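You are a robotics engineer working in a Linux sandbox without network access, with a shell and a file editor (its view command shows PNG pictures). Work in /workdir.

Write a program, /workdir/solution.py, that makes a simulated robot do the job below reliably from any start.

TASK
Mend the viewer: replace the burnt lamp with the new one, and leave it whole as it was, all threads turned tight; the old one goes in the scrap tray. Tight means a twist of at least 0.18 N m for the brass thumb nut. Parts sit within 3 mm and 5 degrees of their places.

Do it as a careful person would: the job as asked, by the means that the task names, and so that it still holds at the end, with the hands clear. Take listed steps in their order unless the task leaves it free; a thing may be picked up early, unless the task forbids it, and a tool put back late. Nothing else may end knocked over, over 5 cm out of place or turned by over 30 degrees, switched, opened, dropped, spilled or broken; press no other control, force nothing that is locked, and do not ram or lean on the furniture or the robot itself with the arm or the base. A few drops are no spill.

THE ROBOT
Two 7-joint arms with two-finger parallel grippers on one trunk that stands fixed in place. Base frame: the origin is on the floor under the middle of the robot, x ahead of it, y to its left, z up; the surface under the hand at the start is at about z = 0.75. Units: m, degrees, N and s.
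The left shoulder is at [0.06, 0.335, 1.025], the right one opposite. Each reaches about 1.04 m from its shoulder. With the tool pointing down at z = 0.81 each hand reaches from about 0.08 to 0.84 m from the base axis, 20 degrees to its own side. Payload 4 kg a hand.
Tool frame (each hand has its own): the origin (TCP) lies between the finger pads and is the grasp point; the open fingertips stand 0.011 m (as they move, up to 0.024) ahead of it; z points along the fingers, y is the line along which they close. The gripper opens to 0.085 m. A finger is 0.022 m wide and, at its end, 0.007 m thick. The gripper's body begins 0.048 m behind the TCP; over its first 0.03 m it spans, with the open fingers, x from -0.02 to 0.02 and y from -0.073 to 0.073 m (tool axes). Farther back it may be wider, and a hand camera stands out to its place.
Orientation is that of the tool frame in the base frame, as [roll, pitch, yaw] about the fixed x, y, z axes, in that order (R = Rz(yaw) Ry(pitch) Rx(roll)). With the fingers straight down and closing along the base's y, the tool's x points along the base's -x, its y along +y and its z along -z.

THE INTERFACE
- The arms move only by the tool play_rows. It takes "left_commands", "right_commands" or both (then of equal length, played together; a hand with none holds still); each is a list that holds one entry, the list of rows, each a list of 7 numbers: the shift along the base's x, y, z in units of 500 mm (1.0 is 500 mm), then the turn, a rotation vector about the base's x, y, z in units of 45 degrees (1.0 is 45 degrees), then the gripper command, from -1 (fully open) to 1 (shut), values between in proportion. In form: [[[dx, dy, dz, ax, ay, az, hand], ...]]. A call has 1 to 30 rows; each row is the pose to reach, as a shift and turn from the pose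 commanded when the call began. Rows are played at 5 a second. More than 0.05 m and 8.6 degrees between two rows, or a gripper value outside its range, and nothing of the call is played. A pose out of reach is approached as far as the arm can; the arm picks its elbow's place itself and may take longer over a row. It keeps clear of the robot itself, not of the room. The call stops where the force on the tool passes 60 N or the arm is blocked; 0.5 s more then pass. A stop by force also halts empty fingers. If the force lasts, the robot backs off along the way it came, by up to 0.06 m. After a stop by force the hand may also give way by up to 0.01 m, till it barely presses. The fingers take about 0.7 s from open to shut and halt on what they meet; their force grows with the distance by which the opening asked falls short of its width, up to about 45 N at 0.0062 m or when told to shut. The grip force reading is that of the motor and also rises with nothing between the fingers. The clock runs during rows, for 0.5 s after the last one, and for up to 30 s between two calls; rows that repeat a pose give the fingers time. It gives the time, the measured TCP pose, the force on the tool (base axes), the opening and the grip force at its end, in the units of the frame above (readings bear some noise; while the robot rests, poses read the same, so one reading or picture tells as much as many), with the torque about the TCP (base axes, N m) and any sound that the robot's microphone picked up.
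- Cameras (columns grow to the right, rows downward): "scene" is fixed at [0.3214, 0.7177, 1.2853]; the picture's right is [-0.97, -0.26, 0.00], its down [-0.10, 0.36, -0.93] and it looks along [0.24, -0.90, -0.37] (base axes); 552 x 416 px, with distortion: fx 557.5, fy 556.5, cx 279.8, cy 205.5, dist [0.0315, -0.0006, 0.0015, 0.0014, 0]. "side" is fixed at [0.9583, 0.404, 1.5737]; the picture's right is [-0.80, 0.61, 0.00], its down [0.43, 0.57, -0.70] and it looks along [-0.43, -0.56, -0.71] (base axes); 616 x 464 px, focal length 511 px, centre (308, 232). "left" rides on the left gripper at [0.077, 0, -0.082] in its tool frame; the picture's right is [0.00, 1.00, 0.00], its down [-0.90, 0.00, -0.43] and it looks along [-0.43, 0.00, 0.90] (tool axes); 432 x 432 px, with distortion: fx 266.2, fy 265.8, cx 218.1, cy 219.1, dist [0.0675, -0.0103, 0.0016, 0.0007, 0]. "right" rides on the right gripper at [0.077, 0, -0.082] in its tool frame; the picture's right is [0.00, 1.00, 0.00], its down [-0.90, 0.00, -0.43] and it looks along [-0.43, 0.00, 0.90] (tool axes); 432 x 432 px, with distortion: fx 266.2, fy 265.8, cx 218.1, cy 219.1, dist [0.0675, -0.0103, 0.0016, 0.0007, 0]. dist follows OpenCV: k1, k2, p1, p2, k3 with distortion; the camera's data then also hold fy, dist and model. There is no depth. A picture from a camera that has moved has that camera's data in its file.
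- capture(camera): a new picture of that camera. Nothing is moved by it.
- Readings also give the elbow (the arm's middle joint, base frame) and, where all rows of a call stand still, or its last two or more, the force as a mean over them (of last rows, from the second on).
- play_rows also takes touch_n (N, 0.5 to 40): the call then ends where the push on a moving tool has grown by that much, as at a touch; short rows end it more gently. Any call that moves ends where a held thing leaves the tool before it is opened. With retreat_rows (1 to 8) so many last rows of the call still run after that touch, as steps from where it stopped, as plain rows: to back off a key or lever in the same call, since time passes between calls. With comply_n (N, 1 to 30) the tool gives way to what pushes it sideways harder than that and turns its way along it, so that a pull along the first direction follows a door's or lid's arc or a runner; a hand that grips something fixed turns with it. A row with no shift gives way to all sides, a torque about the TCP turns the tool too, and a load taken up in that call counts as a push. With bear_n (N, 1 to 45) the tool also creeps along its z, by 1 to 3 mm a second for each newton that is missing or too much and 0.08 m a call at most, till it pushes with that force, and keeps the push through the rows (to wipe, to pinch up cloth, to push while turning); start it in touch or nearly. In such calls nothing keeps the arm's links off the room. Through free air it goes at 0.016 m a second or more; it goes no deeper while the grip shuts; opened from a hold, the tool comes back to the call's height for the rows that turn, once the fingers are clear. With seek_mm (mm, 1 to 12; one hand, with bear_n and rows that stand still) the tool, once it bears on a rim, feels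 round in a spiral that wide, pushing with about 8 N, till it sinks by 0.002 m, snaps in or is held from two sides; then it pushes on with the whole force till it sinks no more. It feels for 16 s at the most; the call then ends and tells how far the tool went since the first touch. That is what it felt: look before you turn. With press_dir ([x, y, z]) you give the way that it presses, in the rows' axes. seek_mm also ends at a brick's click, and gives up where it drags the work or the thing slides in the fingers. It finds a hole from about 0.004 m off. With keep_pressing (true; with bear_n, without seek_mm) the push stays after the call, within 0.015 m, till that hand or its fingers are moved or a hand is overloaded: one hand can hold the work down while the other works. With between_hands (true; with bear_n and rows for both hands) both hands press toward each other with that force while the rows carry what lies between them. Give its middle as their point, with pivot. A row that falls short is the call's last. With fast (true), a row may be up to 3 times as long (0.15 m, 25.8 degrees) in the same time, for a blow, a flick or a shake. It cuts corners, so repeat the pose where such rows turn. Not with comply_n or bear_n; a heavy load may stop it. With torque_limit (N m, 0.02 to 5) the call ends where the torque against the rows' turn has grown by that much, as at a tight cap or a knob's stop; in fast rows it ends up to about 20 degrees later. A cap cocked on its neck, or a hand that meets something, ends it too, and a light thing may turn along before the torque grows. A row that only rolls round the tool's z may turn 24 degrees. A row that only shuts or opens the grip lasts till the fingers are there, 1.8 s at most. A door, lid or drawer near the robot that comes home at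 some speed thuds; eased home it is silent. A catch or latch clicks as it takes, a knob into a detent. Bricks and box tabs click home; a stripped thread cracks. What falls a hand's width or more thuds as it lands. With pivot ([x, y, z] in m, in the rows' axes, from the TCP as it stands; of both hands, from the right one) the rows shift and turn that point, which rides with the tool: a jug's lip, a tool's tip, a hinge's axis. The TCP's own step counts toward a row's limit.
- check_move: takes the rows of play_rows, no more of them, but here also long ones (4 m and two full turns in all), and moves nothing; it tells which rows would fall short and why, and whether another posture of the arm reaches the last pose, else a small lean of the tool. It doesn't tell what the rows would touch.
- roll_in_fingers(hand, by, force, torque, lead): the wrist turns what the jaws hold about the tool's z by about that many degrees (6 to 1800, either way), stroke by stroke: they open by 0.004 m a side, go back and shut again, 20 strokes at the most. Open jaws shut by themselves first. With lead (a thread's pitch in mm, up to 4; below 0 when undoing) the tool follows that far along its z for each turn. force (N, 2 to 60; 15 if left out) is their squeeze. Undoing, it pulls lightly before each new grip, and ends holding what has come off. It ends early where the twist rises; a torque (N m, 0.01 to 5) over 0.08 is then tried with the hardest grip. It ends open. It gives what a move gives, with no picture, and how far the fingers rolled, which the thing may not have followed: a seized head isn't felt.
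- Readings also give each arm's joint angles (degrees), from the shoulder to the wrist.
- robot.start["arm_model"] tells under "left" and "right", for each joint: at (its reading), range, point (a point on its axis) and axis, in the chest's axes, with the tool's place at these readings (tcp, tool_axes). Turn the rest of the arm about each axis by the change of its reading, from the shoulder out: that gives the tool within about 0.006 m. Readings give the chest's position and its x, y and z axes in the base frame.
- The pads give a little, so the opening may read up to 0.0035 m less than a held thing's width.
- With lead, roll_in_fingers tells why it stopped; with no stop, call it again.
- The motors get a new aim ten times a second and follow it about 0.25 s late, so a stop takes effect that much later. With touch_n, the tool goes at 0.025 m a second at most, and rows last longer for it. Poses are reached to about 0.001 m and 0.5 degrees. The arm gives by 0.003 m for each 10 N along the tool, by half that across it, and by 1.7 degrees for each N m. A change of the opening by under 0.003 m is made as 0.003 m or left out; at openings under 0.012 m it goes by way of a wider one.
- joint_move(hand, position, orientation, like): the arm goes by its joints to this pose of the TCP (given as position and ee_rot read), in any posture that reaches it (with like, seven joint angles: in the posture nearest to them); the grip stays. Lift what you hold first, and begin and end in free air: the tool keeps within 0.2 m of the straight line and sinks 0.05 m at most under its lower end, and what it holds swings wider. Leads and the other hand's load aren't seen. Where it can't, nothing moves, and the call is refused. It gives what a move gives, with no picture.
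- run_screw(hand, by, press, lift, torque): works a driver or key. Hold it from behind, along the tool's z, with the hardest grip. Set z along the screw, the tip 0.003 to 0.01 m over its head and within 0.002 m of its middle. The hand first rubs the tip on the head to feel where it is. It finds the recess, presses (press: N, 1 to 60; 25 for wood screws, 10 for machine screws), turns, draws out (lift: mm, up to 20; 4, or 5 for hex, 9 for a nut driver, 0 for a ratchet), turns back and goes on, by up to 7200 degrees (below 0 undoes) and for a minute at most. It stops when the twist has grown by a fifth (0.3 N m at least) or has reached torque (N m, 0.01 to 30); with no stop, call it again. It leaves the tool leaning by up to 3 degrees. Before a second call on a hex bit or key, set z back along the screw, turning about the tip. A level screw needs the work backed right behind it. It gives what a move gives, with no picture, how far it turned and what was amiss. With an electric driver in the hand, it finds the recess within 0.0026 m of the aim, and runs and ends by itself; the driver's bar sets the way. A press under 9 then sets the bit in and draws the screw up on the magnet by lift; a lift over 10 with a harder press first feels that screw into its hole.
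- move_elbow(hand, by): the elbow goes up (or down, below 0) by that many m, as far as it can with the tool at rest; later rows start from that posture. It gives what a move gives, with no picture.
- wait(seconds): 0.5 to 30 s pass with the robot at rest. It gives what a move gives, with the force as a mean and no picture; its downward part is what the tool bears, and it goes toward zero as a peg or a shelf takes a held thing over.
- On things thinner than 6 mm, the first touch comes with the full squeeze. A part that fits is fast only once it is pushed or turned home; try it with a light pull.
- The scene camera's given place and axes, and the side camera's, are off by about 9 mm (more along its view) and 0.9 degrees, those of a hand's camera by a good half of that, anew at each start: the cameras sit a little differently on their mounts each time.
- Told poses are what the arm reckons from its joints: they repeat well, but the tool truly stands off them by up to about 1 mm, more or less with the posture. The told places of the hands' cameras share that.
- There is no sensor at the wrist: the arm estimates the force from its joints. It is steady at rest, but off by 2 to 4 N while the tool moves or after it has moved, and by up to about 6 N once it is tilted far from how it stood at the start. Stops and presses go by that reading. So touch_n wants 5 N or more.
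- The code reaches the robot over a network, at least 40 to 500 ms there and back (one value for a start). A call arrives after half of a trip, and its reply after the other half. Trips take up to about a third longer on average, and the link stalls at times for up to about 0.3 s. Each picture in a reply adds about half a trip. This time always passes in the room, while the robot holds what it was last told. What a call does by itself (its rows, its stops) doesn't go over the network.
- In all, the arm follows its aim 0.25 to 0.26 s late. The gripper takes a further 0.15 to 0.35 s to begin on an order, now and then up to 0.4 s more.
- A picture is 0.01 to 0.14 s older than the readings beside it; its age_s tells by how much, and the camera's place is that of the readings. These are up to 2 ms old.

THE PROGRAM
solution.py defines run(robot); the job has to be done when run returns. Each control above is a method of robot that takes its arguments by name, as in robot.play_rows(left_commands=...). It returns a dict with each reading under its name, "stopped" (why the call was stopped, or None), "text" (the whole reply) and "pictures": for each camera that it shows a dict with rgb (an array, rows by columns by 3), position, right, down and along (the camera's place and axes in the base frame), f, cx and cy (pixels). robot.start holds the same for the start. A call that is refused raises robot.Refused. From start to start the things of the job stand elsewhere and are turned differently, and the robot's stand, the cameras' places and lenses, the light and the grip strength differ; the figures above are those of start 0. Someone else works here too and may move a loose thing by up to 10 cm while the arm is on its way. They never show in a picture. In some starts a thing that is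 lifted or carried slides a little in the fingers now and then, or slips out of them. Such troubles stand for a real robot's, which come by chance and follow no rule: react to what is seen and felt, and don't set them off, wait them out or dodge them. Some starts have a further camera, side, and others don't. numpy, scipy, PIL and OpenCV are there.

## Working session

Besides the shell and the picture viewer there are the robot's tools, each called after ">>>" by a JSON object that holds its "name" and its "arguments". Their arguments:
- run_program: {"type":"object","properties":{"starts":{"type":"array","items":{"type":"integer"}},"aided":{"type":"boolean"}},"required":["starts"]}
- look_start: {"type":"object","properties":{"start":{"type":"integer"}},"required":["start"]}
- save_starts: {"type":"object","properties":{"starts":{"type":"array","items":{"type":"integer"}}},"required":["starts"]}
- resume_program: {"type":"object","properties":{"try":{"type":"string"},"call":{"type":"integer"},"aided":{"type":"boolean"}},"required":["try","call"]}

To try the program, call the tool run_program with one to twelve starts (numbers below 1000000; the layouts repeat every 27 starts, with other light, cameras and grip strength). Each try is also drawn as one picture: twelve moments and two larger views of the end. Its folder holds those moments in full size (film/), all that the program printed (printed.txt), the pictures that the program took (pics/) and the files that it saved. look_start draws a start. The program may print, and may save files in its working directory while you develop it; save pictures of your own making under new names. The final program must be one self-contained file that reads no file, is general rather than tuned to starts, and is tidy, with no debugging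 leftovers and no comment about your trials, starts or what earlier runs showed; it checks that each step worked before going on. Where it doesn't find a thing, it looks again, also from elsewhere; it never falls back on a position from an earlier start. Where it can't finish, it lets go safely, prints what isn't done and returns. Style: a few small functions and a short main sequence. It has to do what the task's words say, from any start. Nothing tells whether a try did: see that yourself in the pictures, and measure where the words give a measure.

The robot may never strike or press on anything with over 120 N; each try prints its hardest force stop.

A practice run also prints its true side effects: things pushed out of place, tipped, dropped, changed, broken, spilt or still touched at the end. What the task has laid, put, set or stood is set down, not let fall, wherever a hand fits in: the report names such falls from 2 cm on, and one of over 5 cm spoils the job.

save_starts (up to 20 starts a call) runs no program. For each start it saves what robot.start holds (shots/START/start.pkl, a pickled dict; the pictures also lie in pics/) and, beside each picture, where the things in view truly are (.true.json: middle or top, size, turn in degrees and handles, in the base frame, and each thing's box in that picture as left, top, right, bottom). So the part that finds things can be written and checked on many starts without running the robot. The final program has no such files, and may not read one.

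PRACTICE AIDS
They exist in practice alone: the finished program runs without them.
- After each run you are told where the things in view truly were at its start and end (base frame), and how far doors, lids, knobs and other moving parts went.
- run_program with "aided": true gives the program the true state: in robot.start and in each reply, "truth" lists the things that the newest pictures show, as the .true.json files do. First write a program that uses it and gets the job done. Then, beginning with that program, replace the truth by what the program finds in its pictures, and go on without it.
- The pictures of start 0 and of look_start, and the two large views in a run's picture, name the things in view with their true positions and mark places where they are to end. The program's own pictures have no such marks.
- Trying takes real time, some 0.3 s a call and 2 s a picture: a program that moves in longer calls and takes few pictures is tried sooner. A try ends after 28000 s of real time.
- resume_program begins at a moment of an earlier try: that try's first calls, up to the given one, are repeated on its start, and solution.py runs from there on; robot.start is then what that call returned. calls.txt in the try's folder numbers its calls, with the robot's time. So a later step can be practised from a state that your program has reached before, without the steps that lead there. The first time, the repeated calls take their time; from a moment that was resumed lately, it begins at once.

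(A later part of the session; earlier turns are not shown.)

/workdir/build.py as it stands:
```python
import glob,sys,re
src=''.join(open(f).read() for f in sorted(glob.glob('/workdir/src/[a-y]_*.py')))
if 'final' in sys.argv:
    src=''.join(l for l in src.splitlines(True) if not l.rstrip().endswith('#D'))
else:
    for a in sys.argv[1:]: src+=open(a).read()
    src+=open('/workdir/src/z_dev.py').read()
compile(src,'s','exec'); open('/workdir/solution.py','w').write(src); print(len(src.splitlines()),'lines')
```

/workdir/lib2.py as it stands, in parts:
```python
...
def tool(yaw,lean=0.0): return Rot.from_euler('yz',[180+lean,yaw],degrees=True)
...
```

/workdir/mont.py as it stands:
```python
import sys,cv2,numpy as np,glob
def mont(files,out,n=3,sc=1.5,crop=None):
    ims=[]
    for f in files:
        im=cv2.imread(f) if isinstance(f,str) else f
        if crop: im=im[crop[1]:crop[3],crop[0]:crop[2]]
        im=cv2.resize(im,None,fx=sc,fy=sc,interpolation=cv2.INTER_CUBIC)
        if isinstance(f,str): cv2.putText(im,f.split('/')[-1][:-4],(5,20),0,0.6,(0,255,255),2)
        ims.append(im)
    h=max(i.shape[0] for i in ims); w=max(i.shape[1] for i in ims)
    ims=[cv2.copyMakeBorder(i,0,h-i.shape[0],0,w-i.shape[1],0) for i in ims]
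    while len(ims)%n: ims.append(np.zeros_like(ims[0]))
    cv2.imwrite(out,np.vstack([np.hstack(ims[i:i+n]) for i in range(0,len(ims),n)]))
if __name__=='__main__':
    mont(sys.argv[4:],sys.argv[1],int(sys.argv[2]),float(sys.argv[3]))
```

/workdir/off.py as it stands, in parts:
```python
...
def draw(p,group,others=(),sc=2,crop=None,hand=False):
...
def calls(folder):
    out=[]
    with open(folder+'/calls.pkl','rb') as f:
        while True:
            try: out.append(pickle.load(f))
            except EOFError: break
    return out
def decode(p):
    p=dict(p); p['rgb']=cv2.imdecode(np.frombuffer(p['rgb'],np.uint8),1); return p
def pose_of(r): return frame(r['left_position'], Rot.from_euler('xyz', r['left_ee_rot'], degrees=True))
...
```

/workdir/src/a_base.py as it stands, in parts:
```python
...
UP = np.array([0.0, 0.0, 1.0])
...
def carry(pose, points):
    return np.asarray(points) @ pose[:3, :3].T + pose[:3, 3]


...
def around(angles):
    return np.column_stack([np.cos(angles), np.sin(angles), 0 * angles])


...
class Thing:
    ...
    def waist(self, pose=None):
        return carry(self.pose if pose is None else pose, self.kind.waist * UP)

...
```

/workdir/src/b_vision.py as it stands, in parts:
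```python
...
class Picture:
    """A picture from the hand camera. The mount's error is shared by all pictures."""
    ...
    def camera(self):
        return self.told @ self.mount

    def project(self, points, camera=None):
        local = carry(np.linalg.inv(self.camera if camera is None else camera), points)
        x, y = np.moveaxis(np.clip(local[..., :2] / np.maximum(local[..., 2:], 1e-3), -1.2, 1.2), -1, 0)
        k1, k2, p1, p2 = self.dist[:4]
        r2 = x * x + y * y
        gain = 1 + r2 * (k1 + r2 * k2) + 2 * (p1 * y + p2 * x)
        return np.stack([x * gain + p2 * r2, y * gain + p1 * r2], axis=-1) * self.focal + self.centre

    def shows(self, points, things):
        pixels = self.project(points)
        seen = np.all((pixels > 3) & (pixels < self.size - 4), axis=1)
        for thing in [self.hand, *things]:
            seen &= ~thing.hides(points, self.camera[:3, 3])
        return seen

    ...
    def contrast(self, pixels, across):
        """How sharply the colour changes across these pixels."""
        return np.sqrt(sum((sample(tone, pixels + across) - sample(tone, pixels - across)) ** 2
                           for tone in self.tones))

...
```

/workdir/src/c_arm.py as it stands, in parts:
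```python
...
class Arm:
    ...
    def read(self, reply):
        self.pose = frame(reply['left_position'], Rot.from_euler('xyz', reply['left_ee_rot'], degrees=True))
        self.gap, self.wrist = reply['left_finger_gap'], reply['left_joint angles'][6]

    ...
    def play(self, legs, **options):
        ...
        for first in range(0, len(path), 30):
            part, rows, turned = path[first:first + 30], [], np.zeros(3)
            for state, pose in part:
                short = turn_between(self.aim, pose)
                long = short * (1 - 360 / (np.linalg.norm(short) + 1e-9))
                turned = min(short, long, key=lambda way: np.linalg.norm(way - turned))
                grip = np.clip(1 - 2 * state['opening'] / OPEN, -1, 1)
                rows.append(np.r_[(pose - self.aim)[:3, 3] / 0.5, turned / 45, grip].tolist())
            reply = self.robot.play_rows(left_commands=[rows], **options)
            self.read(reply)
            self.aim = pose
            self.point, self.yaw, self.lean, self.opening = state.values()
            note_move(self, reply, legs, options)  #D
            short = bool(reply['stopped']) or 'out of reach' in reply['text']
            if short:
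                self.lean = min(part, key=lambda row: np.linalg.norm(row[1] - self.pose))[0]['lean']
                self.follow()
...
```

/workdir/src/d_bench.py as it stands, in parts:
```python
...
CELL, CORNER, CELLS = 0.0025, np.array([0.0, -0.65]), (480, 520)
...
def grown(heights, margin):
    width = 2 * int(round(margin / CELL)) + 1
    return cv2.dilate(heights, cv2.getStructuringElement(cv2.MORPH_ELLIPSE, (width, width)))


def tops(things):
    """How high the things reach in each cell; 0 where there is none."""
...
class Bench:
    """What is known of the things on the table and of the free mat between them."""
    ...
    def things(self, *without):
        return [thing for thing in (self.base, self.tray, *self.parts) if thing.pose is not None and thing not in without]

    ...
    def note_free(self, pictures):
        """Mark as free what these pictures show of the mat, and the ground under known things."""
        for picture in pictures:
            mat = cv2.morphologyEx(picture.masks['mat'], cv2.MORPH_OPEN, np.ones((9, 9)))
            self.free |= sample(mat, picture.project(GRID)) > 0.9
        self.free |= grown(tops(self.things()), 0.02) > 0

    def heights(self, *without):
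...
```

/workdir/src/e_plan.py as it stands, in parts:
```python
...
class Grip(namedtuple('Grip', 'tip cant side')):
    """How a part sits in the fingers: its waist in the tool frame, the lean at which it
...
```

View /workdir/v/a.png

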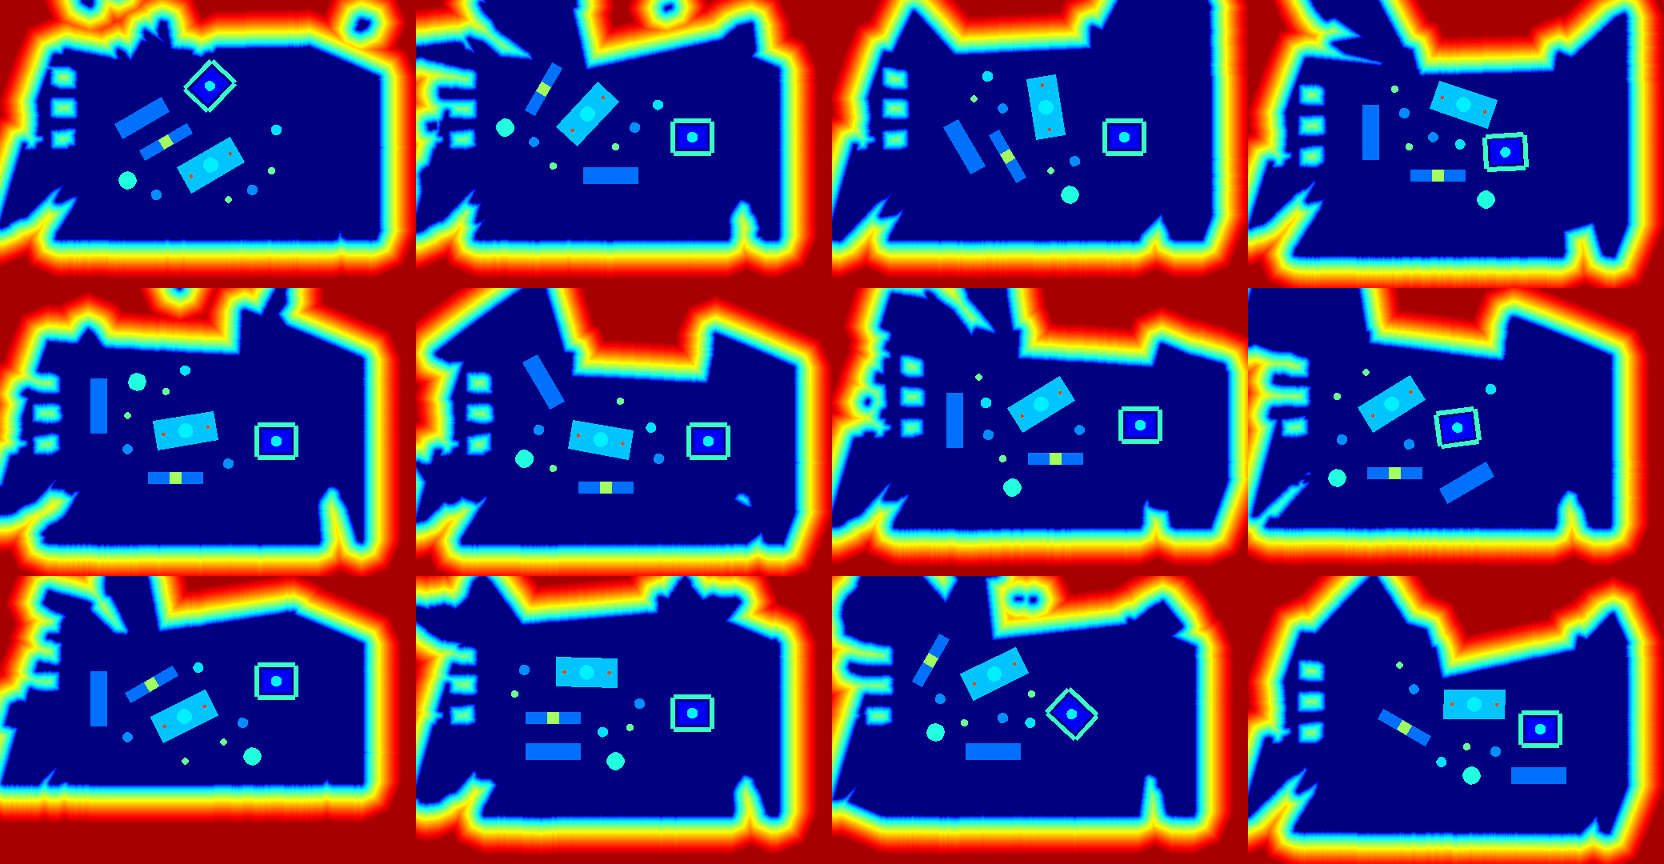

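```bash
cd /workdir; python3 - <<'EOF'
p='/workdir/src/d_bench.py'; s=open(p).read()
s=s.replace('''        self.free |= grown(tops(self.things()), 0.02) > 0
''','''        regions = ndimage.label(self.free | (grown(tops(self.things()), 0.02) > 0))[0]
        self.free = regions == 1 + np.argmax(np.bincount(regions.ravel())[1:])
''')
open(p,'w').write(s)
EOF
python3 build.py
```

```text
1201 lines
```

>>> {"name": "run_program", "arguments": {"starts": [27,31,53], "aided": true}}

```text
start 27: the program ran to its end; ended at 608 s after 313 calls; force stops 0; side effects: none; picture: runs/013_start27/film.png
truly, at the start (base frame, m): viewer base middle [0.482, -0.01, 0.821], turned -60.0 degrees; lamp middle [0.593, -0.215, 0.763], turned 90.0 degrees; white diffuser middle [0.482, -0.01, 0.79], turned -60.0 degrees; stage plate middle [0.482, -0.01, 0.814], turned -60.0 degrees; camera bridge middle [0.482, -0.01, 0.901], turned -60.0 degrees; black spacer sleeve middle [0.447, 0.05, 0.845], turned -60.0 degrees; black spacer sleeve middle [0.517, -0.071, 0.845], turned -60.0 degrees; brass thumb nut middle [0.447, 0.05, 0.889], turned -60.0 degrees; brass thumb nut middle [0.517, -0.071, 0.889], turned -60.0 degrees; scrap tray top [0.73, -0.007, 0.753], turned -44.0 degrees
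truly, at the end (base frame, m): viewer base middle [0.482, -0.01, 0.821], turned -60.0 degrees; lamp middle [0.483, -0.01, 0.785], turned 94.0 degrees; white diffuser middle [0.483, -0.01, 0.79], turned -89.0 degrees; stage plate middle [0.42, -0.042, 0.775], turned -55.0 degrees; camera bridge middle [0.554, 0.13, 0.781], turned -60.0 degrees; black spacer sleeve middle [0.196, -0.055, 0.056], turned -124.0 degrees; black spacer sleeve middle [0.464, -0.202, 0.775], turned -64.0 degrees; brass thumb nut middle [0.406, 0.161, 0.757], turned 45.0 degrees; brass thumb nut middle [0.408, -0.139, 0.757], turned -135.0 degrees; burnt lamp middle [0.731, -0.007, 0.766], turned 57.0 degrees; scrap tray top [0.73, -0.007, 0.753], turned -44.0 degrees
Starting over: the base is not where it should be.
Starting over: the part slipped out of the fingers.
Starting over: the arm was stopped.
Starting over: the arm was stopped.
Starting over: the arm was stopped.
Starting over: the arm was stopped.
Starting over: the arm was stopped.
Starting over: the arm was stopped.
Starting over: the arm was stopped.
Starting over: the arm was stopped.
Stopped, because the plate could not be set into its place. Not done: plate into its place, sleeve into its place, sleeve into its place, bridge into its place, nut into its place, nut into its place
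While withdrawing: the arm was stopped.

start 31: the program ran to its end; ended at 854 s after 455 calls; force stops 0; side effects: none; picture: runs/013_start31/film.png
truly, at the start (base frame, m): viewer base middle [0.664, -0.02, 0.821], turned -171.0 degrees; lamp middle [0.76, 0.163, 0.763], turned 111.0 degrees; white diffuser middle [0.664, -0.02, 0.79], turned -171.0 degrees; stage plate middle [0.664, -0.02, 0.814], turned -171.0 degrees; camera bridge middle [0.664, -0.02, 0.901], turned -171.0 degrees; black spacer sleeve middle [0.733, -0.01, 0.845], turned -171.0 degrees; black spacer sleeve middle [0.594, -0.031, 0.845], turned -171.0 degrees; brass thumb nut middle [0.733, -0.01, 0.889], turned -171.0 degrees; brass thumb nut middle [0.594, -0.031, 0.889], turned -171.0 degrees; scrap tray top [0.57, -0.265, 0.753], turned 90.0 degrees; scrap tray middle [0.57, -0.265, 0.77], turned -90.0 degrees
truly, at the end (base frame, m): viewer base middle [0.664, -0.02, 0.821], turned -171.0 degrees; lamp middle [0.664, -0.021, 0.785], turned 27.0 degrees; white diffuser middle [0.663, -0.02, 0.79], turned -176.0 degrees; stage plate middle [0.66, 0.235, 0.756], turned 150.0 degrees; camera bridge middle [0.465, -0.066, 0.781], turned 120.0 degrees; black spacer sleeve middle [0.586, 0.144, 0.775], turned -173.0 degrees; black spacer sleeve middle [0.436, 0.084, 0.775], turned -166.0 degrees; brass thumb nut middle [0.665, 0.117, 0.757], turned -132.0 degrees; brass thumb nut middle [0.528, 0.086, 0.757], turned 104.0 degrees; burnt lamp middle [0.574, -0.267, 0.766], turned -161.0 degrees; scrap tray top [0.57, -0.265, 0.753], turned 90.0 degrees; yellow catch cup middle [0.655, 0.435, 0.771], turned -90.0 degrees; red catch cup middle [0.745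, 0.435, 0.771], turned -90.0 degrees; green catch cup middle [0.565, 0.435, 0.771], turned -90.0 degrees; leaflet middle [0.931, 0.053, 0.883], turned -87.0 degrees; stepped roller middle [0.668, 0.534, 0.773], turned 90.0 degrees
Starting over: the tray is not where it should be.
Starting over: the new lamp does not go into its place.
Starting over: the new lamp is not where it should be.
Starting over: the base is not where it should be.
Stopped, because the base is not to be found. Not done: plate into its place, sleeve into its place, sleeve into its place, bridge into its place, nut into its place, nut into its place

start 53: the program ran to its end; ended at 710 s after 369 calls; force stops 0; side effects: none; picture: runs/013_start53/film.png
truly, at the start (base frame, m): viewer base middle [0.598, -0.059, 0.821], turned -90.0 degrees; lamp middle [0.417, 0.044, 0.763], turned 65.0 degrees; white diffuser middle [0.598, -0.059, 0.79], turned -90.0 degrees; stage plate middle [0.598, -0.059, 0.814], turned -90.0 degrees; camera bridge middle [0.598, -0.059, 0.901], turned -90.0 degrees; black spacer sleeve middle [0.599, 0.011, 0.845], turned -90.0 degrees; black spacer sleeve middle [0.598, -0.129, 0.845], turned -90.0 degrees; brass thumb nut middle [0.599, 0.011, 0.889], turned -90.0 degrees; brass thumb nut middle [0.598, -0.129, 0.889], turned -90.0 degrees; scrap tray top [0.52, -0.265, 0.753], turned 90.0 degrees; scrap tray middle [0.52, -0.265, 0.77], turned -90.0 degrees
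truly, at the end (base frame, m): viewer base middle [0.598, -0.059, 0.821], turned -90.0 degrees; lamp middle [0.598, -0.06, 0.785], turned 23.0 degrees; white diffuser middle [0.598, -0.06, 0.79], turned -98.0 degrees; stage plate middle [0.436, 0.031, 0.775], turned -43.0 degrees; camera bridge middle [0.676, 0.189, 0.781], turned -90.0 degrees; black spacer sleeve middle [0.467, -0.021, 0.775], turned -89.0 degrees; black spacer sleeve middle [0.392, -0.186, 0.775], turned -95.0 degrees; brass thumb nut middle [0.558, 0.131, 0.757], turned -80.0 degrees; brass thumb nut middle [0.456, -0.127, 0.757], turned -48.0 degrees; burnt lamp middle [0.523, -0.266, 0.766], turned -153.0 degrees; scrap tray top [0.52, -0.265, 0.753], turned 90.0 degrees; leaflet middle [0.816, -0.144, 0.883], turned -78.0 degrees; scrap tray middle [0.52, -0.265, 0.77], turned -90.0 degrees
Starting over: the base is not where it should be.
Starting over: the part slipped out of the fingers.
Stopped, because the plate is not to be found. Not done: plate into its place, sleeve into its place, sleeve into its place, bridge into its place, nut into its place, nut into its place
```

```bash
cd /workdir; cat > lg.sh <<'EOF'
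#!/bin/bash
# lg.sh folder [from-pattern]: compact log without moves
grep -v '^  m \|^plan\|^ *\[\|^  pic' runs/$1/log.txt | cut -c1-${W:-170} | sed 's/  */ /g'
EOF
chmod +x lg.sh; ./lg.sh 013_start31 | head -130
```

```text
elbow [0.155, -0.4611, 1.413] [0.1051, -0.3889, 1.4388] _elbow: [0.1051, -0.3889, 1.4388]
right hand out of reach, approached as far as the arm can: row 1
chest position: [0.0, 0.0001, 1.0249]
chest axes: [[1.0, 0.0, 0.0], [0.0, 1.0, 0.0], [0.0, 0.0, 1.0]]
FIT calibrated base 0.67 [ 0.6634 -0.0201 0.75 ] tilt 0.0 moved [ 6.9 -1.5 0. ] err [-0.6 -0.1 -0.5] tilt 0 dyaw -0.2
search tray None [(np.float64(0.46), [0.57, -0.263, 0.75])]
FIT close tray 0.40 [ 0.5699 -0.2651 0.75 ] tilt 0.0 moved [0. 0. 0.] err [-0.1 -0.1 0. ] tilt None dyaw -0.5
search new lamp None [(np.float64(0.74), [0.76, 0.164, 0.75]), (np.float64(0.31), [0.662, -0.028, 0.947]), (np.float64(0.27), [0.839, 0.19, 0.765]), (np.float64(0.22), [0
FIT close new lamp 0.71 [0.7583 0.1632 0.7494] tilt 4.1 moved [-1.3 -0.7 -0.6] err [-0.9 0.7 -0.6] tilt 0 dyaw 0.0
== nut aside
FIT confirm nut 0.78 [ 0.7321 -0.0094 0.882 ] tilt 0.0 moved [-0.5 0.1 0. ] err [-0.9 0.6 0.5] tilt 0 dyaw 0.0
hold nut [0.62 0.55 0.57 0.56 0.57 0.59] [-3.8 -0.5 3. ] 16.1
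FIT held nut 0.62 [0.6542 0.1127 0.7684] tilt 16.4 moved [-5. -2.4 -3.6] err [-3. -1.2 -3.4] tilt 0 dyaw 0.0
FIT confirm nut 0.85 [0.6646 0.1176 0.75 ] tilt 0.0 moved [5.1 2.5 0. ] err [-0.4 0.6 0.5] tilt 0 dyaw 0.0
== nut aside
FIT confirm nut 0.63 [ 0.5942 -0.0308 0.882 ] tilt 0.0 moved [ 0.5 -0.1 0. ] err [0.2 0.2 0.5] tilt 0 dyaw 0.0
hold nut [0.86 0.82 0.82 0.82 0.81 0.82] [-3.2 -0.5 2.3] 3.6
FIT held nut 0.86 [0.5207 0.0831 0.77 ] tilt 3.8 moved [-3.6 -1.5 -2.2] err [-2.8 -0.6 -2.6] tilt 0 dyaw 0.0
FIT confirm nut 0.75 [0.528 0.0862 0.75 ] tilt 0.0 moved [2.7 1.6 0. ] err [-0. 0.2 0.5] tilt 0 dyaw 0.0
== bridge aside
FIT confirm bridge 0.73 [ 0.6634 -0.0197 0.87 ] tilt 0.0 moved [0. 0.4 0. ] err [-0.6 0.3 0. ] tilt 0 dyaw -0.2
hold bridge [0.68 0.64 0.57 0.42 0.57 0.25] [-0. -0.3 0.5] 0.5
FIT held bridge 0.68 [ 0.465 -0.065 0.7715] tilt 0.6 moved [-0. 0.4 -0.5] err [-0.8 -0.2 -0.5] tilt 1 dyaw 0.1
FIT confirm bridge 0.76 [ 0.4641 -0.0656 0.75 ] tilt 0.0 moved [-0.4 -0.3 0. ] err [-0.9 0.4 0. ] tilt 0 dyaw -0.1
== sleeve aside
FIT confirm sleeve 0.65 [ 0.7319 -0.0094 0.82 ] tilt 0.0 moved [-0.7 -0.3 0. ] err [-1.1 0.6 0. ] tilt 0 dyaw 0.0
hold sleeve [0.78 0.73 0.62 0.73 0.51 0.58] [-0.6 -0.1 0.6] -0.1
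FIT held sleeve 0.78 [0.5836 0.1449 0.7713] tilt 0.4 moved [-0.4 0.2 -0.7] err [-1.4 1.1 -0.7] tilt 0 dyaw 0.0
FIT confirm sleeve 0.70 [0.5851 0.1443 0.75 ] tilt 0.0 moved [ 0. -0.2 0. ] err [-0.9 0.3 0. ] tilt 0 dyaw 0.0
== sleeve aside
FIT confirm sleeve 0.66 [ 0.5941 -0.0311 0.82 ] tilt 0.0 moved [ 0.5 -0.3 0. ] err [ 0.1 -0.1 0. ] tilt 0 dyaw 0.0
hold sleeve [0.8 0.75 0.66 0.75 0.66 0.43] [-1.1 -0.1 1.4] 0.1
FIT held sleeve 0.80 [0.4333 0.0853 0.7713] tilt 0.3 moved [-1. 0.5 -1.4] err [-1.7 1.4 -0.7] tilt 0 dyaw 0.0
FIT confirm sleeve 0.72 [0.4358 0.0844 0.75 ] tilt 0.0 moved [ 1. -0.6 0. ] err [-0.2 0.4 0. ] tilt 0 dyaw 0.0
== plate aside
FIT confirm plate 0.64 [ 0.6638 -0.0196 0.808 ] tilt 0.0 moved [0.5 0.8 0. ] err [-0.2 0.4 0. ] tilt 0 dyaw -0.2
hold plate [0.68 0.65 0.44 0.48 0.23 0.45] [-0.4 -0.5 0.8] 0.7
FIT held plate 0.68 [0.6147 0.2354 0.7717] tilt 0.8 moved [-0.5 0.5 -0.8] err [-0.2 0.4 -0.3] tilt 0 dyaw 0.0
FIT confirm plate 0.69 [0.6144 0.2343 0.75 ] tilt 0.0 moved [-0.3 -0.3 0. ] err [-0.6 0.3 0. ] tilt 0 dyaw 0.2
== diffuser aside
FIT confirm diffuser 0.76 [ 0.6635 -0.0199 0.772 ] tilt 0.0 moved [-0.3 -0.3 0. ] err [-0.5 0.1 0. ] tilt 0 dyaw 0.0
hold diffuser [0.84 0.79 0.77 0.71 0.71 0.41] [ 0.3 -0.2 0.1] 0.3
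FIT held diffuser 0.84 [ 0.4052 -0.1694 0.7731] tilt 0.4 moved [ 0.2 0.1 -0.1] err [0.2 0.5 0.1] tilt 1 dyaw 0.0
FIT confirm diffuser 0.84 [ 0.4049 -0.1696 0.75 ] tilt 0.0 moved [-0.6 0.4 0. ] err [-0.1 0.4 0. ] tilt 0 dyaw 0.0
== burnt lamp into the tray
FIT confirm burnt lamp 0.69 [ 0.6634 -0.0199 0.772 ] tilt 0.0 moved [-0.1 0. 0. ] err [-0.6 0.1 0. ] tilt 0 dyaw 0.0
hold burnt lamp [0.77 0.77 0.73 0.67 0.72 0.52] [-2.9 0.4 3.2] -2.1
FIT held burnt lamp 0.77 [ 0.5693 -0.2652 0.8004] tilt 5.2 moved [-1.6 0.5 -3.7] err [-2.6 1.7 -2.7] tilt 3 dyaw 0.0
FIT confirm tray 0.28 [ 0.5703 -0.2663 0.75 ] tilt 0.0 moved [ 0.3 -1.2 0. ] err [ 0.3 -1.3 0. ] tilt None dyaw 0.1
!! mishap the tray is not where it should be
search tray None [(np.float64(0.48), [0.57, -0.265, 0.75])]
FIT close tray 0.40 [ 0.5699 -0.2644 0.75 ] tilt 0.0 moved [0. 0. 0.] err [-0.1 0.6 0. ] tilt None dyaw -0.4
hold burnt lamp [0.8 0.77 0.73 0.76 0.7 0.68] [ 0.5 -0.2 -0.1] 1.6
FIT held burnt lamp 0.80 [ 0.3742 -0.2602 0.7736] tilt 2.4 moved [-0.2 0. 0.2] err [ 1.4 2.3 -2.5] tilt 2 dyaw 0.0
FIT confirm burnt lamp 0.69 [ 0.3735 -0.2608 0.75 ] tilt 0.0 moved [-1.9 -0.9 0. ] err [-0.5 0.2 0. ] tilt 0 dyaw 0.0
== burnt lamp into the tray
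FIT confirm burnt lamp 0.69 [ 0.3739 -0.2614 0.75 ] tilt 0.0 moved [ 0.5 -0.6 0. ] err [-0.1 -0.4 0. ] tilt 0 dyaw 0.0
hold burnt lamp [0.79 0.74 0.73 0.61 0.67 0.74] [-2.6 -0.2 2.8] 0.5
FIT held burnt lamp 0.79 [ 0.5682 -0.2642 0.8096] tilt 0.5 moved [-1.6 0.4 -3.6] err [-1.7 0.7 -2.4] tilt 0 dyaw 0.0
FIT confirm tray 0.30 [ 0.5709 -0.2652 0.75 ] tilt 0.0 moved [ 1. -0.8 0. ] err [ 0.9 -0.2 0. ] tilt None dyaw -0.1
FIT confirm burnt lamp 0.58 [ 0.5729 -0.2667 0.753 ] tilt 0.0 moved [ 2.2 -1.4 0. ] err [-1.1 0.3 0. ] tilt 0 dyaw 0.0
== new lamp into its place
FIT confirm new lamp 0.65 [0.7588 0.1631 0.7494] tilt 4.1 moved [ 0.4 -0.1 0. ] err [-0.7 0.8 -0.6] tilt 0 dyaw 0.0
hold new lamp [0.81 0.76 0.63 0.78 0.65 0.75] [-2. -0. 2.8] -1.8
FIT held new lamp 0.81 [ 0.6618 -0.0188 0.8489] tilt 1.8 moved [-1. 1.1 -2.8] err [-2.5 2.4 -2.1] tilt 0 dyaw 0.0
FIT confirm base 0.71 [ 0.6633 -0.0199 0.75 ] tilt 0.0 moved [-0.1 -0. 0. ] err [-0.7 0.1 -0.5] tilt 0 dyaw -0.2
hold new lamp [0.76 0.76 0.66 0.78 0.65 0.75] [-5.9 -0.3 5.5] 11.7
FIT held new lamp 0.78 [ 0.6567 -0.0131 0.7814] tilt 11.6 moved [-6.2 6.7 -5. ] err [-6.4 7.1 -7.9] tilt 2 dyaw 0.0
FIT confirm base 0.66 [ 0.6637 -0.0195 0.75 ] tilt 0.0 moved [0.5 0.4 0. ] err [-0.3 0.5 -0.5] tilt 0 dyaw -0.1
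hold new lamp [0.85 0.8 0.69 0.76 0.57 0.76] [ 1.6 0.2 -1.2] -2.9
FIT held new lamp 0.85 [ 0.6651 -0.0215 0.7757] tilt 2.9 moved [ 1.3 -1.7 1.5] err [-4.4 4.9 -7.3] tilt 10 dyaw 0.0
nudge new lamp
hold new lamp [0.82 0.78 0.77 0.78 0.64 0.7 ] [-1.9 0. 1. ] 2.4
FIT held new lamp 0.82 [ 0.6634 -0.0199 0.7857] tilt 0.5 moved [-1.7 1.7 -1.3] err [-5.7 6.2 -9.3] tilt 10 dyaw 0.0
FIT confirm base 0.65 [ 0.6637 -0.0198 0.75 ] tilt 0.0 moved [-0.1 -0.3 0. ] err [-0.3 0.2 -0.5] tilt 0 dyaw -0.0
hold new lamp [0.85 0.8 0.72 0.77 0.56 0.77] [ 1.8 0. -0.9] -2.2
FIT held new lamp 0.85 [ 0.6653 -0.0217 0.7748] tilt 2.2 moved [ 1.5 -1.6 1.2] err [-5.1 4.7 -7.2] tilt 9 dyaw 0.0
nudge new lamp
hold new lamp [0.82 0.78 0.75 0.78 0.63 0.71] [-1.5 -0.2 1. ] 2.1
FIT held new lamp 0.82 [ 0.6641 -0.0201 0.7863] tilt 0.2 moved [-1.1 1.5 -1.3] err [-5.9 5.9 -8.7] tilt 9 dyaw 0.0
FIT confirm base 0.64 [ 0.6636 -0.0198 0.75 ] tilt 0.0 moved [-0. 0. 0.] err [-0.4 0.2 -0.5] tilt 0 dyaw -0.0
hold new lamp [0.86 0.81 0.8 0.77 0.57 0.77] [ 1.4 0.5 -0.7] -2.2
FIT held new lamp 0.86 [ 0.6657 -0.0218 0.775 ] tilt 2.2 moved [ 0.9 -1.6 0.9] err [-4.7 4.5 -8. ] tilt 9 dyaw 0.0
nudge new lamp
hold new lamp [0.82 0.77 0.75 0.78 0.63 0.71] [-1.3 -0.1 0.6] 2.4
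FIT held new lamp 0.82 [ 0.6644 -0.0199 0.7864] tilt 0.2 moved [-1.2 1.4 -0.8] err [-5.6 6. -8.6] tilt 9 dyaw 0.0
FIT confirm base 0.66 [ 0.6635 -0.02 0.75 ] tilt 0.0 moved [-0.1 -0.2 0. ] err [-0.5 -0. -0.5] tilt 0 dyaw -0.0
hold new lamp [0.85 0.8 0.74 0.78 0.55 0.76] [ 1.5 0. -0.9] -2.4
FIT held new lamp 0.85 [ 0.664 -0.0214 0.775 ] tilt 2.2 moved [ 1.4 -1.4 1.2] err [-4.3 5. -7. ] tilt 9 dyaw 0.0
nudge new lamp
hold new lamp [0.82 0.77 0.75 0.78 0.63 0.72] [-1.8 -0.1 0.9] 2.3
FIT held new lamp 0.82 [ 0.6631 -0.0197 0.7857] tilt 0.2 moved [-1.5 1.7 -1.2] err [-6. 6.3 -8.3] tilt 9 dyaw 0.0
FIT confirm base 0.65 [ 0.6636 -0.0198 0.75 ] tilt 0.0 moved [0.1 0.3 0. ] err [-0.4 0.2 -0.5] tilt 0 dyaw 0.0
hold new lamp [0.85 0.8 0.8 0.77 0.55 0.77] [ 2.1 0.2 -1.4] -2.7
FIT held new lamp 0.85 [ 0.6649 -0.0208 0.7753] tilt 2.6 moved [ 1.7 -2. 1.8] err [-4.5 4.6 -6.7] tilt 9 dyaw 0.0
nudge new lamp
hold new lamp [0.83 0.79 0.77 0.73 0.64 0.69] [-2.3 -0.5 1.8] 2.4
FIT held new lamp 0.83 [ 0.6639 -0.0189 0.7851] tilt 0.3 moved [-1.4 2.2 -2.2] err [-5.2 6.1 -8.9] tilt 9 dyaw 0.0
FIT confirm base 0.67 [ 0.6635 -0.0197 0.75 ] tilt 0.0 moved [-0.1 0.1 0. ] err [-0.5 0.3 -0.5] tilt 0 dyaw -0.0
hold new lamp [0.86 0.81 0.72 0.78 0.57 0.76] [ 1.7 0. -1.4] -1.9
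FIT held new lamp 0.86 [ 0.6647 -0.0229 0.7753] tilt 2.1 moved [ 1.4 -1.4 1.7] err [-4.7 5.4 -7.7] tilt 9 dyaw 0.0
nudge new lamp
!! mishap the new lamp does not go into its place
hold new lamp [0.82 0.78 0.76 0.78 0.68 0.74] [-1.6 0.1 1.4] 2.5
FIT held new lamp 0.82 [0.4781 0.1611 0.7716] tilt 2.5 moved [-1.1 1.8 -1.5] err [-4.6 7.6 -9.4] tilt 7 dyaw 0.0
FIT confirm new lamp 0.13 [0.4818 0.1616 0.75 ] tilt 0.0 moved [1.6 1.9 0. ] err [-8.2 15.6 0. ] tilt 0 dyaw 0.0
!! mishap the new lamp is not where it should be
search new lamp None [(np.float64(0.84), [0.489, 0.146, 0.75]), (np.float64(0.28), [0.733, 0.423, 0.75]), (np.float64(0.21), [0.242, -0.121, 0.765]), (np.float64(0.14), [
FIT close new lamp 0.69 [0.49 0.1468 0.7514] tilt 1.9 moved [-0.1 0.3 1.4] err [0.2 0.4 1.4] tilt 0 dyaw 0.0
== new lamp into its place
FIT confirm new lamp 0.57 [0.4912 0.1474 0.7514] tilt 1.9 moved [1.1 0.6 0. ] err [1.3 1. 1.4] tilt 0 dyaw 0.0
hold new lamp [0.79 0.75 0.7 0.73 0.61 0.64] [-3.2 0.1 4.3] 1.9
FIT held new lamp 0.79 [ 0.6599 -0.0186 0.8473] tilt 1.9 moved [-3.2 1.8 -4.3] err [-1.7 1.3 -1.7] tilt 0 dyaw 0.0
FIT confirm base 0.72 [ 0.6633 -0.0201 0.75 ] tilt 0.0 moved [-0.2 -0.4 0. ] err [-0.7 -0.1 -0.5] tilt 0 dyaw -0.3
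hold new lamp [0.78 0.67 0.7 0.73 0.62 0.69] [ 0.4 0.1 -0.4] -0.4
FIT held new lamp 0.78 [ 0.6634 -0.0207 0.787 ] tilt 0.3 moved [ 0.4 -0.3 0.5] err [-1.6 1.3 -2. ] tilt 2 dyaw 0.0
FIT confirm base 0.63 [ 0.6633 -0.0201 0.75 ] tilt 0.0 moved [-0. 0.1 0. ] err [-0.7 -0.1 -0.5] tilt 0 dyaw -0.0
hold new lamp [0.84 0.79 0.73 0.74 0.62 0.69] [ 0.3 -0.2 -0.1] -0.4
FIT held new lamp 0.84 [ 0.6632 -0.0197 0.7762] tilt 0.4 moved [ 0.5 -0. 0.1] err [-0.8 1.4 -1.8] tilt 2 dyaw 0.0
hold new lamp [0.83 0.78 0.59 0.71 0.6 0.69] [ 0.2 0.1 -0.3] 0.0
FIT held new lamp 0.83 [ 0.6632 -0.0199 0.7764] tilt 0.6 moved [ 0.1 -0.2 0.3] err [-0.8 1.2 -1.6] tilt 2 dyaw 0.0
nudge new lamp
hold new lamp [0.78 0.67 0.71 0.7 0.63 0.7 ] [-0.4 -0.4 -0.1] 0.3
FIT held new lamp 0.78 [ 0.6631 -0.0201 0.7861] tilt 0.2 moved [-0.2 0.6 0. ] err [-0.9 0.9 -1.9] tilt 2 dyaw 0.0
FIT confirm base 0.65 [ 0.6635 -0.0198 0.75 ] tilt 0.0 moved [0.2 0.3 0. ] err [-0.5 0.2 -0.5] tilt 0 dyaw 0.0
hold new lamp [0.84 0.79 0.61 0.75 0.62 0.7 ] [0.5 0. 0. ] -0.3
FIT held new lamp 0.84 [ 0.6638 -0.0203 0.7772] tilt 0.5 moved [ 0.5 -0.3 -0. ] err [-1.2 0.8 -0.8] tilt 2 dyaw 0.0
hold new lamp [0.84 0.79 0.6 0.73 0.61 0.69] [-0.3 0. -0.1] -0.1
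FIT held new lamp 0.84 [ 0.6634 -0.0199 0.7767] tilt 0.7 moved [-0.2 0.1 0.1] err [-1.7 1.2 -1.3] tilt 2 dyaw 0.0
nudge new lamp
```

```bash
cd /workdir; cat >> off.py <<'EOF'

def moments(folder):
    """yield (index, picture, bench, held, grip, truth) for every capture, with the program's state then"""
    cs=calls(folder); last=cs[0][2]; k=-1
    for n,kw,r in cs:
        if 'left_position' in r: last=r
        if n!='capture': continue
        k+=1; st=r['state']
        def make(r=r,last=last,st=st):
            b=Bench(); b.mount[:]=st['mount']; b.free=np.unpackbits(st['free']).reshape(CELLS).astype(bool)
            for t,(pose,seated,lost,seat) in zip((b.base,b.tray,*b.parts),st['things']): t.pose,t.seated,t.lost,t.seat=pose,seated,lost,seat
            s=decode(r['pictures']['left']); p=Picture(s,pose_of(last),last['left_finger_gap'],b.mount); p.rgb=s['rgb']; p.truth=r.get('truth'); p.tool=pose_of(last); p.gap=last['left_finger_gap']
            held=None if st['held'] is None else b.parts[st['held']]; grip=st['grip'] and Grip(*st['grip'])
            if held: held.pose=p.tool@grip.pose(held)
            return p,b,held,grip
        yield k,st,make
EOF
cat > t5.py <<'EOF'
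from off import *
ims=[]; seen=set()
for k,st,make in moments('runs/013_start53'):
    if st['held'] is None: continue
    p,b,held,grip=make()
    if held.name in seen: continue
    seen.add(held.name)
    if held.name in('plate','bridge'): continue
    ims.append(draw(p,[held],[],4.5 if held.name!='diffuser' else 3,crop=540))
    if held.name=='new lamp':
        im=cv2.resize(p.rgb[...,::-1],None,fx=4.5,fy=4.5,interpolation=cv2.INTER_CUBIC); ims.append(cv2.getRectSubPix(im,(540,540),tuple(map(float,p.project(held.waist())*4.5))))
mont(ims,'v/a.png',3,1.0)
EOF
python3 t5.py
```

```text
(no output)
```

View /workdir/v/a.png

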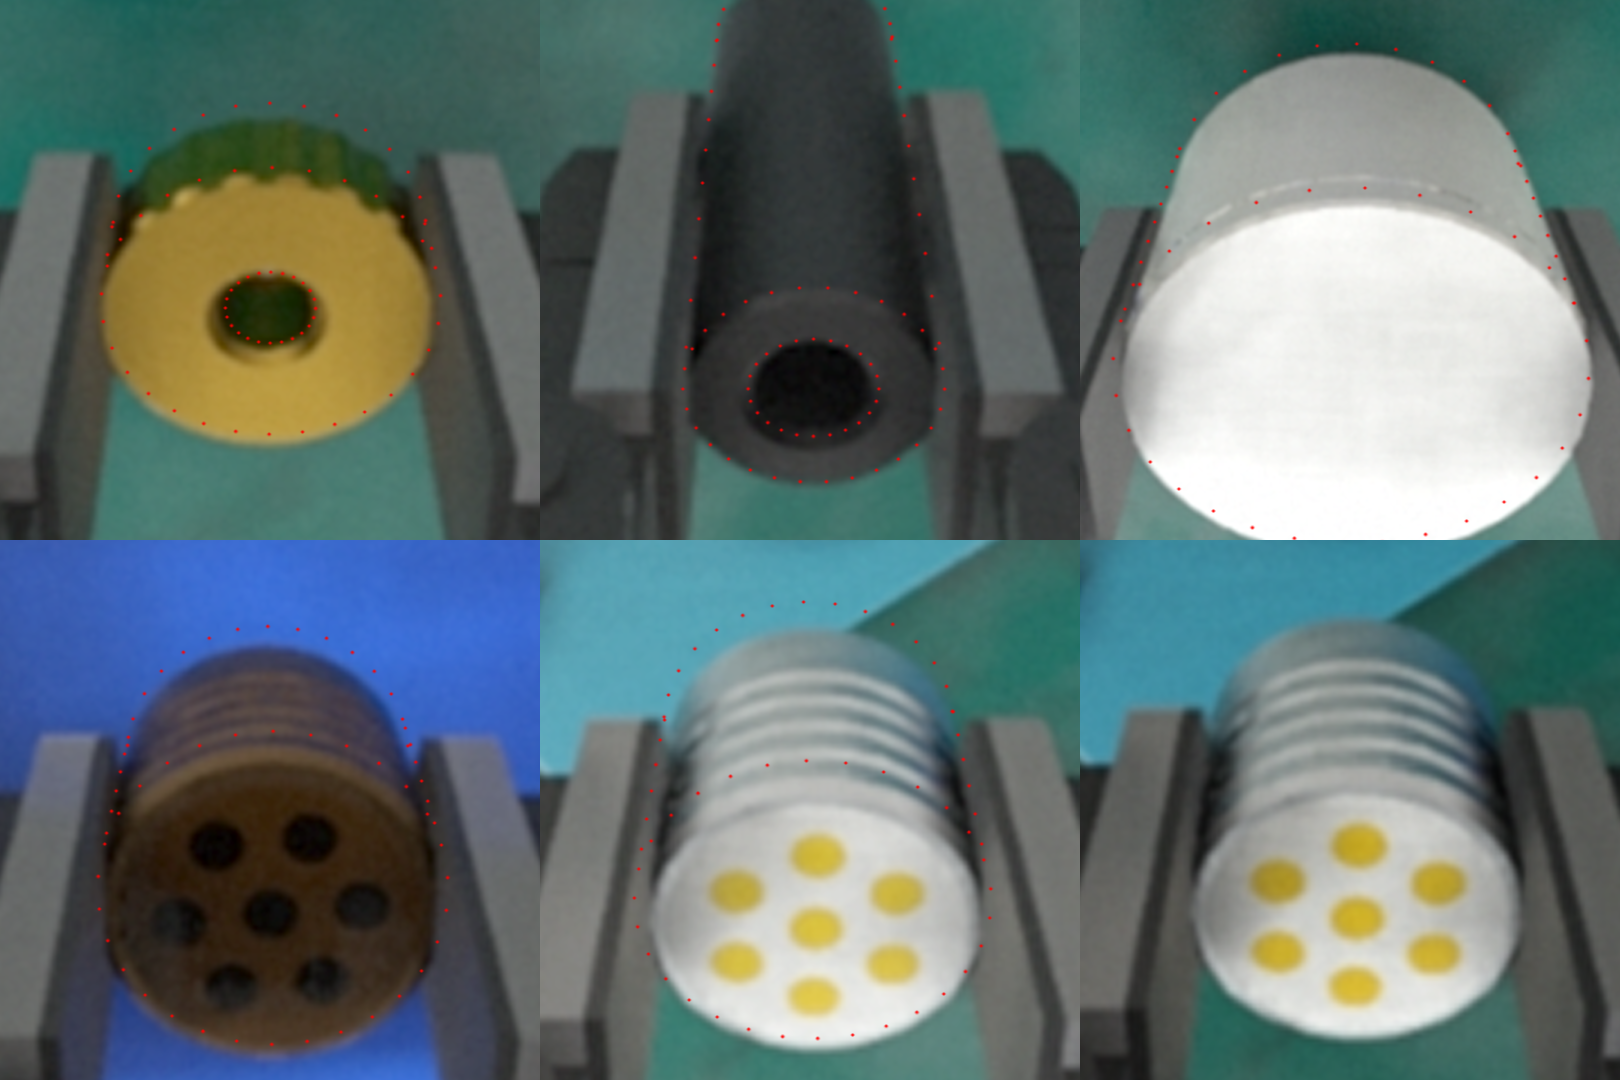

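```bash
cd /workdir; cat > t6.py <<'EOF'
from off import *
# mean edge contrast of circles (r,z) about each round part, in-hand (grasp as measured at closing) and seated
acc={}
def add(p,part,others,key):
    R=np.arange(0.002,0.030,0.00025); Z=np.arange(-0.003,0.054,0.00025); ang=np.arange(72)*np.pi/36; ring=around(ang)
    top=max(s.high for s in part.solids); rad=max(s.a for s in part.solids)
    Z=Z[Z<top+0.004]; R=R[R<rad+0.003]
    eye=carry(np.linalg.inv(part.pose),p.camera[:3,3]); near=ring@eye/np.linalg.norm(eye[:2])
    out=np.zeros((len(Z),len(R)))
    for i,z in enumerate(Z):
        vis=p.shows(carry(part.pose,rad*ring+z*UP),others)&((near>0.2)|(z>top-0.006))
        if not vis.any(): continue
        pts=R[:,None,None]*ring[vis]+z*UP; px=p.project(carry(part.pose,pts)); d=p.project(carry(part.pose,pts+1e-4*np.cross(UP,ring[vis])))-px
        ac=d[...,::-1]*(1,-1)/np.linalg.norm(d,axis=-1)[...,None]; c=p.contrast(px,ac*0.75); out[i]=(c/(c+0.1)).mean(1)
    acc.setdefault(key,[]).append(out)
for f in sorted(glob.glob('runs/013_*')):
    cs=calls(f); closings=[]; k=0; lastclose=None; cl={}
    for n,kw,r in cs:
        if n=='play_rows' and 'left_commands' in kw and len(kw['left_commands'][0])==1 and kw['left_commands'][0][0][6]==1 and np.abs(kw['left_commands'][0][0][:6]).max()<1e-3: lastclose=pose_of(r)
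        if n=='capture': cl[k]=lastclose; k+=1
    prev=None; lastpose={}
    for k,st,make in moments(f):
        p,b,held,grip=make()
        for t in b.parts:
            if t.round and t.seated and t.pose is not None and k>7 and np.linalg.norm(t.waist()-p.camera[:3,3])<0.2 and not held and p.shows(t.waist()[None]+[0,0,0.02],b.things(t))[0]: add(p,t,b.things(t),(t.name,'seat'))
        if held and held.round and prev is None: add(p,held,[],(held.name,'hand'))
        prev=held
ims=[]
for key in sorted(acc):
    m=np.mean(acc[key],0); im=cv2.applyColorMap(np.uint8(255*m/m.max())[::-1],cv2.COLORMAP_JET); im=cv2.resize(im,None,fx=3,fy=3,interpolation=cv2.INTER_CUBIC); cv2.putText(im,key[0][:5]+key[1][0],(2,12),0,0.45,(255,255,255),1); ims.append(im)
    pk=(m==ndimage.maximum_filter(m,5))&(m>0.45*m.max()); print(key,len(acc[key]),sorted([(round(float(m[i,j]),2),2+j*.25,-3+i*.25) for i,j in np.argwhere(pk).tolist()],reverse=True)[:7])
mont(ims,'v/a.png',5,1.0)
EOF
python3 t6.py
```

```text
('burnt lamp', 'hand') 4 [(0.55, 14.5, 2.25), (0.55, 14.25, 1.25), (0.51, 14.25, 27.0), (0.5, 2.25, 27.25), (0.42, 17.75, 16.5), (0.42, 17.75, 15.5), (0.41, 17.75, 20.5)]
('burnt lamp', 'seat') 2 [(0.65, 2.25, 27.25), (0.6, 16.75, 9.5), (0.59, 17.0, 10.75), (0.59, 16.5, 8.25), (0.52, 15.0, 11.0), (0.51, 14.75, 9.75), (0.47, 13.5, 29.75)]
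('diffuser', 'hand') 6 [(0.61, 27.0, 1.75), (0.48, 26.5, 36.75), (0.35, 29.75, 34.25)]
('diffuser', 'seat') 5 [(0.71, 27.0, 36.75), (0.65, 27.25, 2.75), (0.48, 25.25, 29.75)]
('new lamp', 'hand') 4 [(0.51, 11.75, 19.75), (0.5, 14.0, 26.0), (0.49, 13.25, 19.0), (0.48, 14.75, 11.25), (0.48, 11.75, 17.0), (0.48, 10.5, 16.25), (0.48, 9.75, 14.25)]
('new lamp', 'seat') 3 [(0.69, 15.0, 8.0), (0.69, 13.75, 27.25), (0.68, 14.75, 25.0), (0.58, 12.0, 19.75), (0.56, 2.0, 26.25), (0.5, 9.75, 7.75), (0.5, 9.5, 7.0)]
('nut', 'hand') 6 [(0.63, 4.25, 15.0), (0.53, 15.0, 15.5), (0.48, 14.25, 6.0), (0.4, 12.5, 8.75), (0.39, 17.75, 12.5), (0.39, 2.0, 11.0), (0.3, 5.25, 0.0)]
('nut', 'seat') 6 [(0.69, 4.5, 13.25), (0.66, 2.75, 10.75), (0.65, 15.0, 14.75), (0.61, 13.5, 8.75), (0.56, 2.5, 18.75), (0.38, 17.75, -0.25)]
('sleeve', 'hand') 6 [(0.53, 4.5, 50.25), (0.48, 9.5, 0.5), (0.39, 9.5, 51.0), (0.31, 12.5, 47.25), (0.31, 8.5, 47.5), (0.3, 7.0, 53.75), (0.29, 12.75, 44.5)]
```

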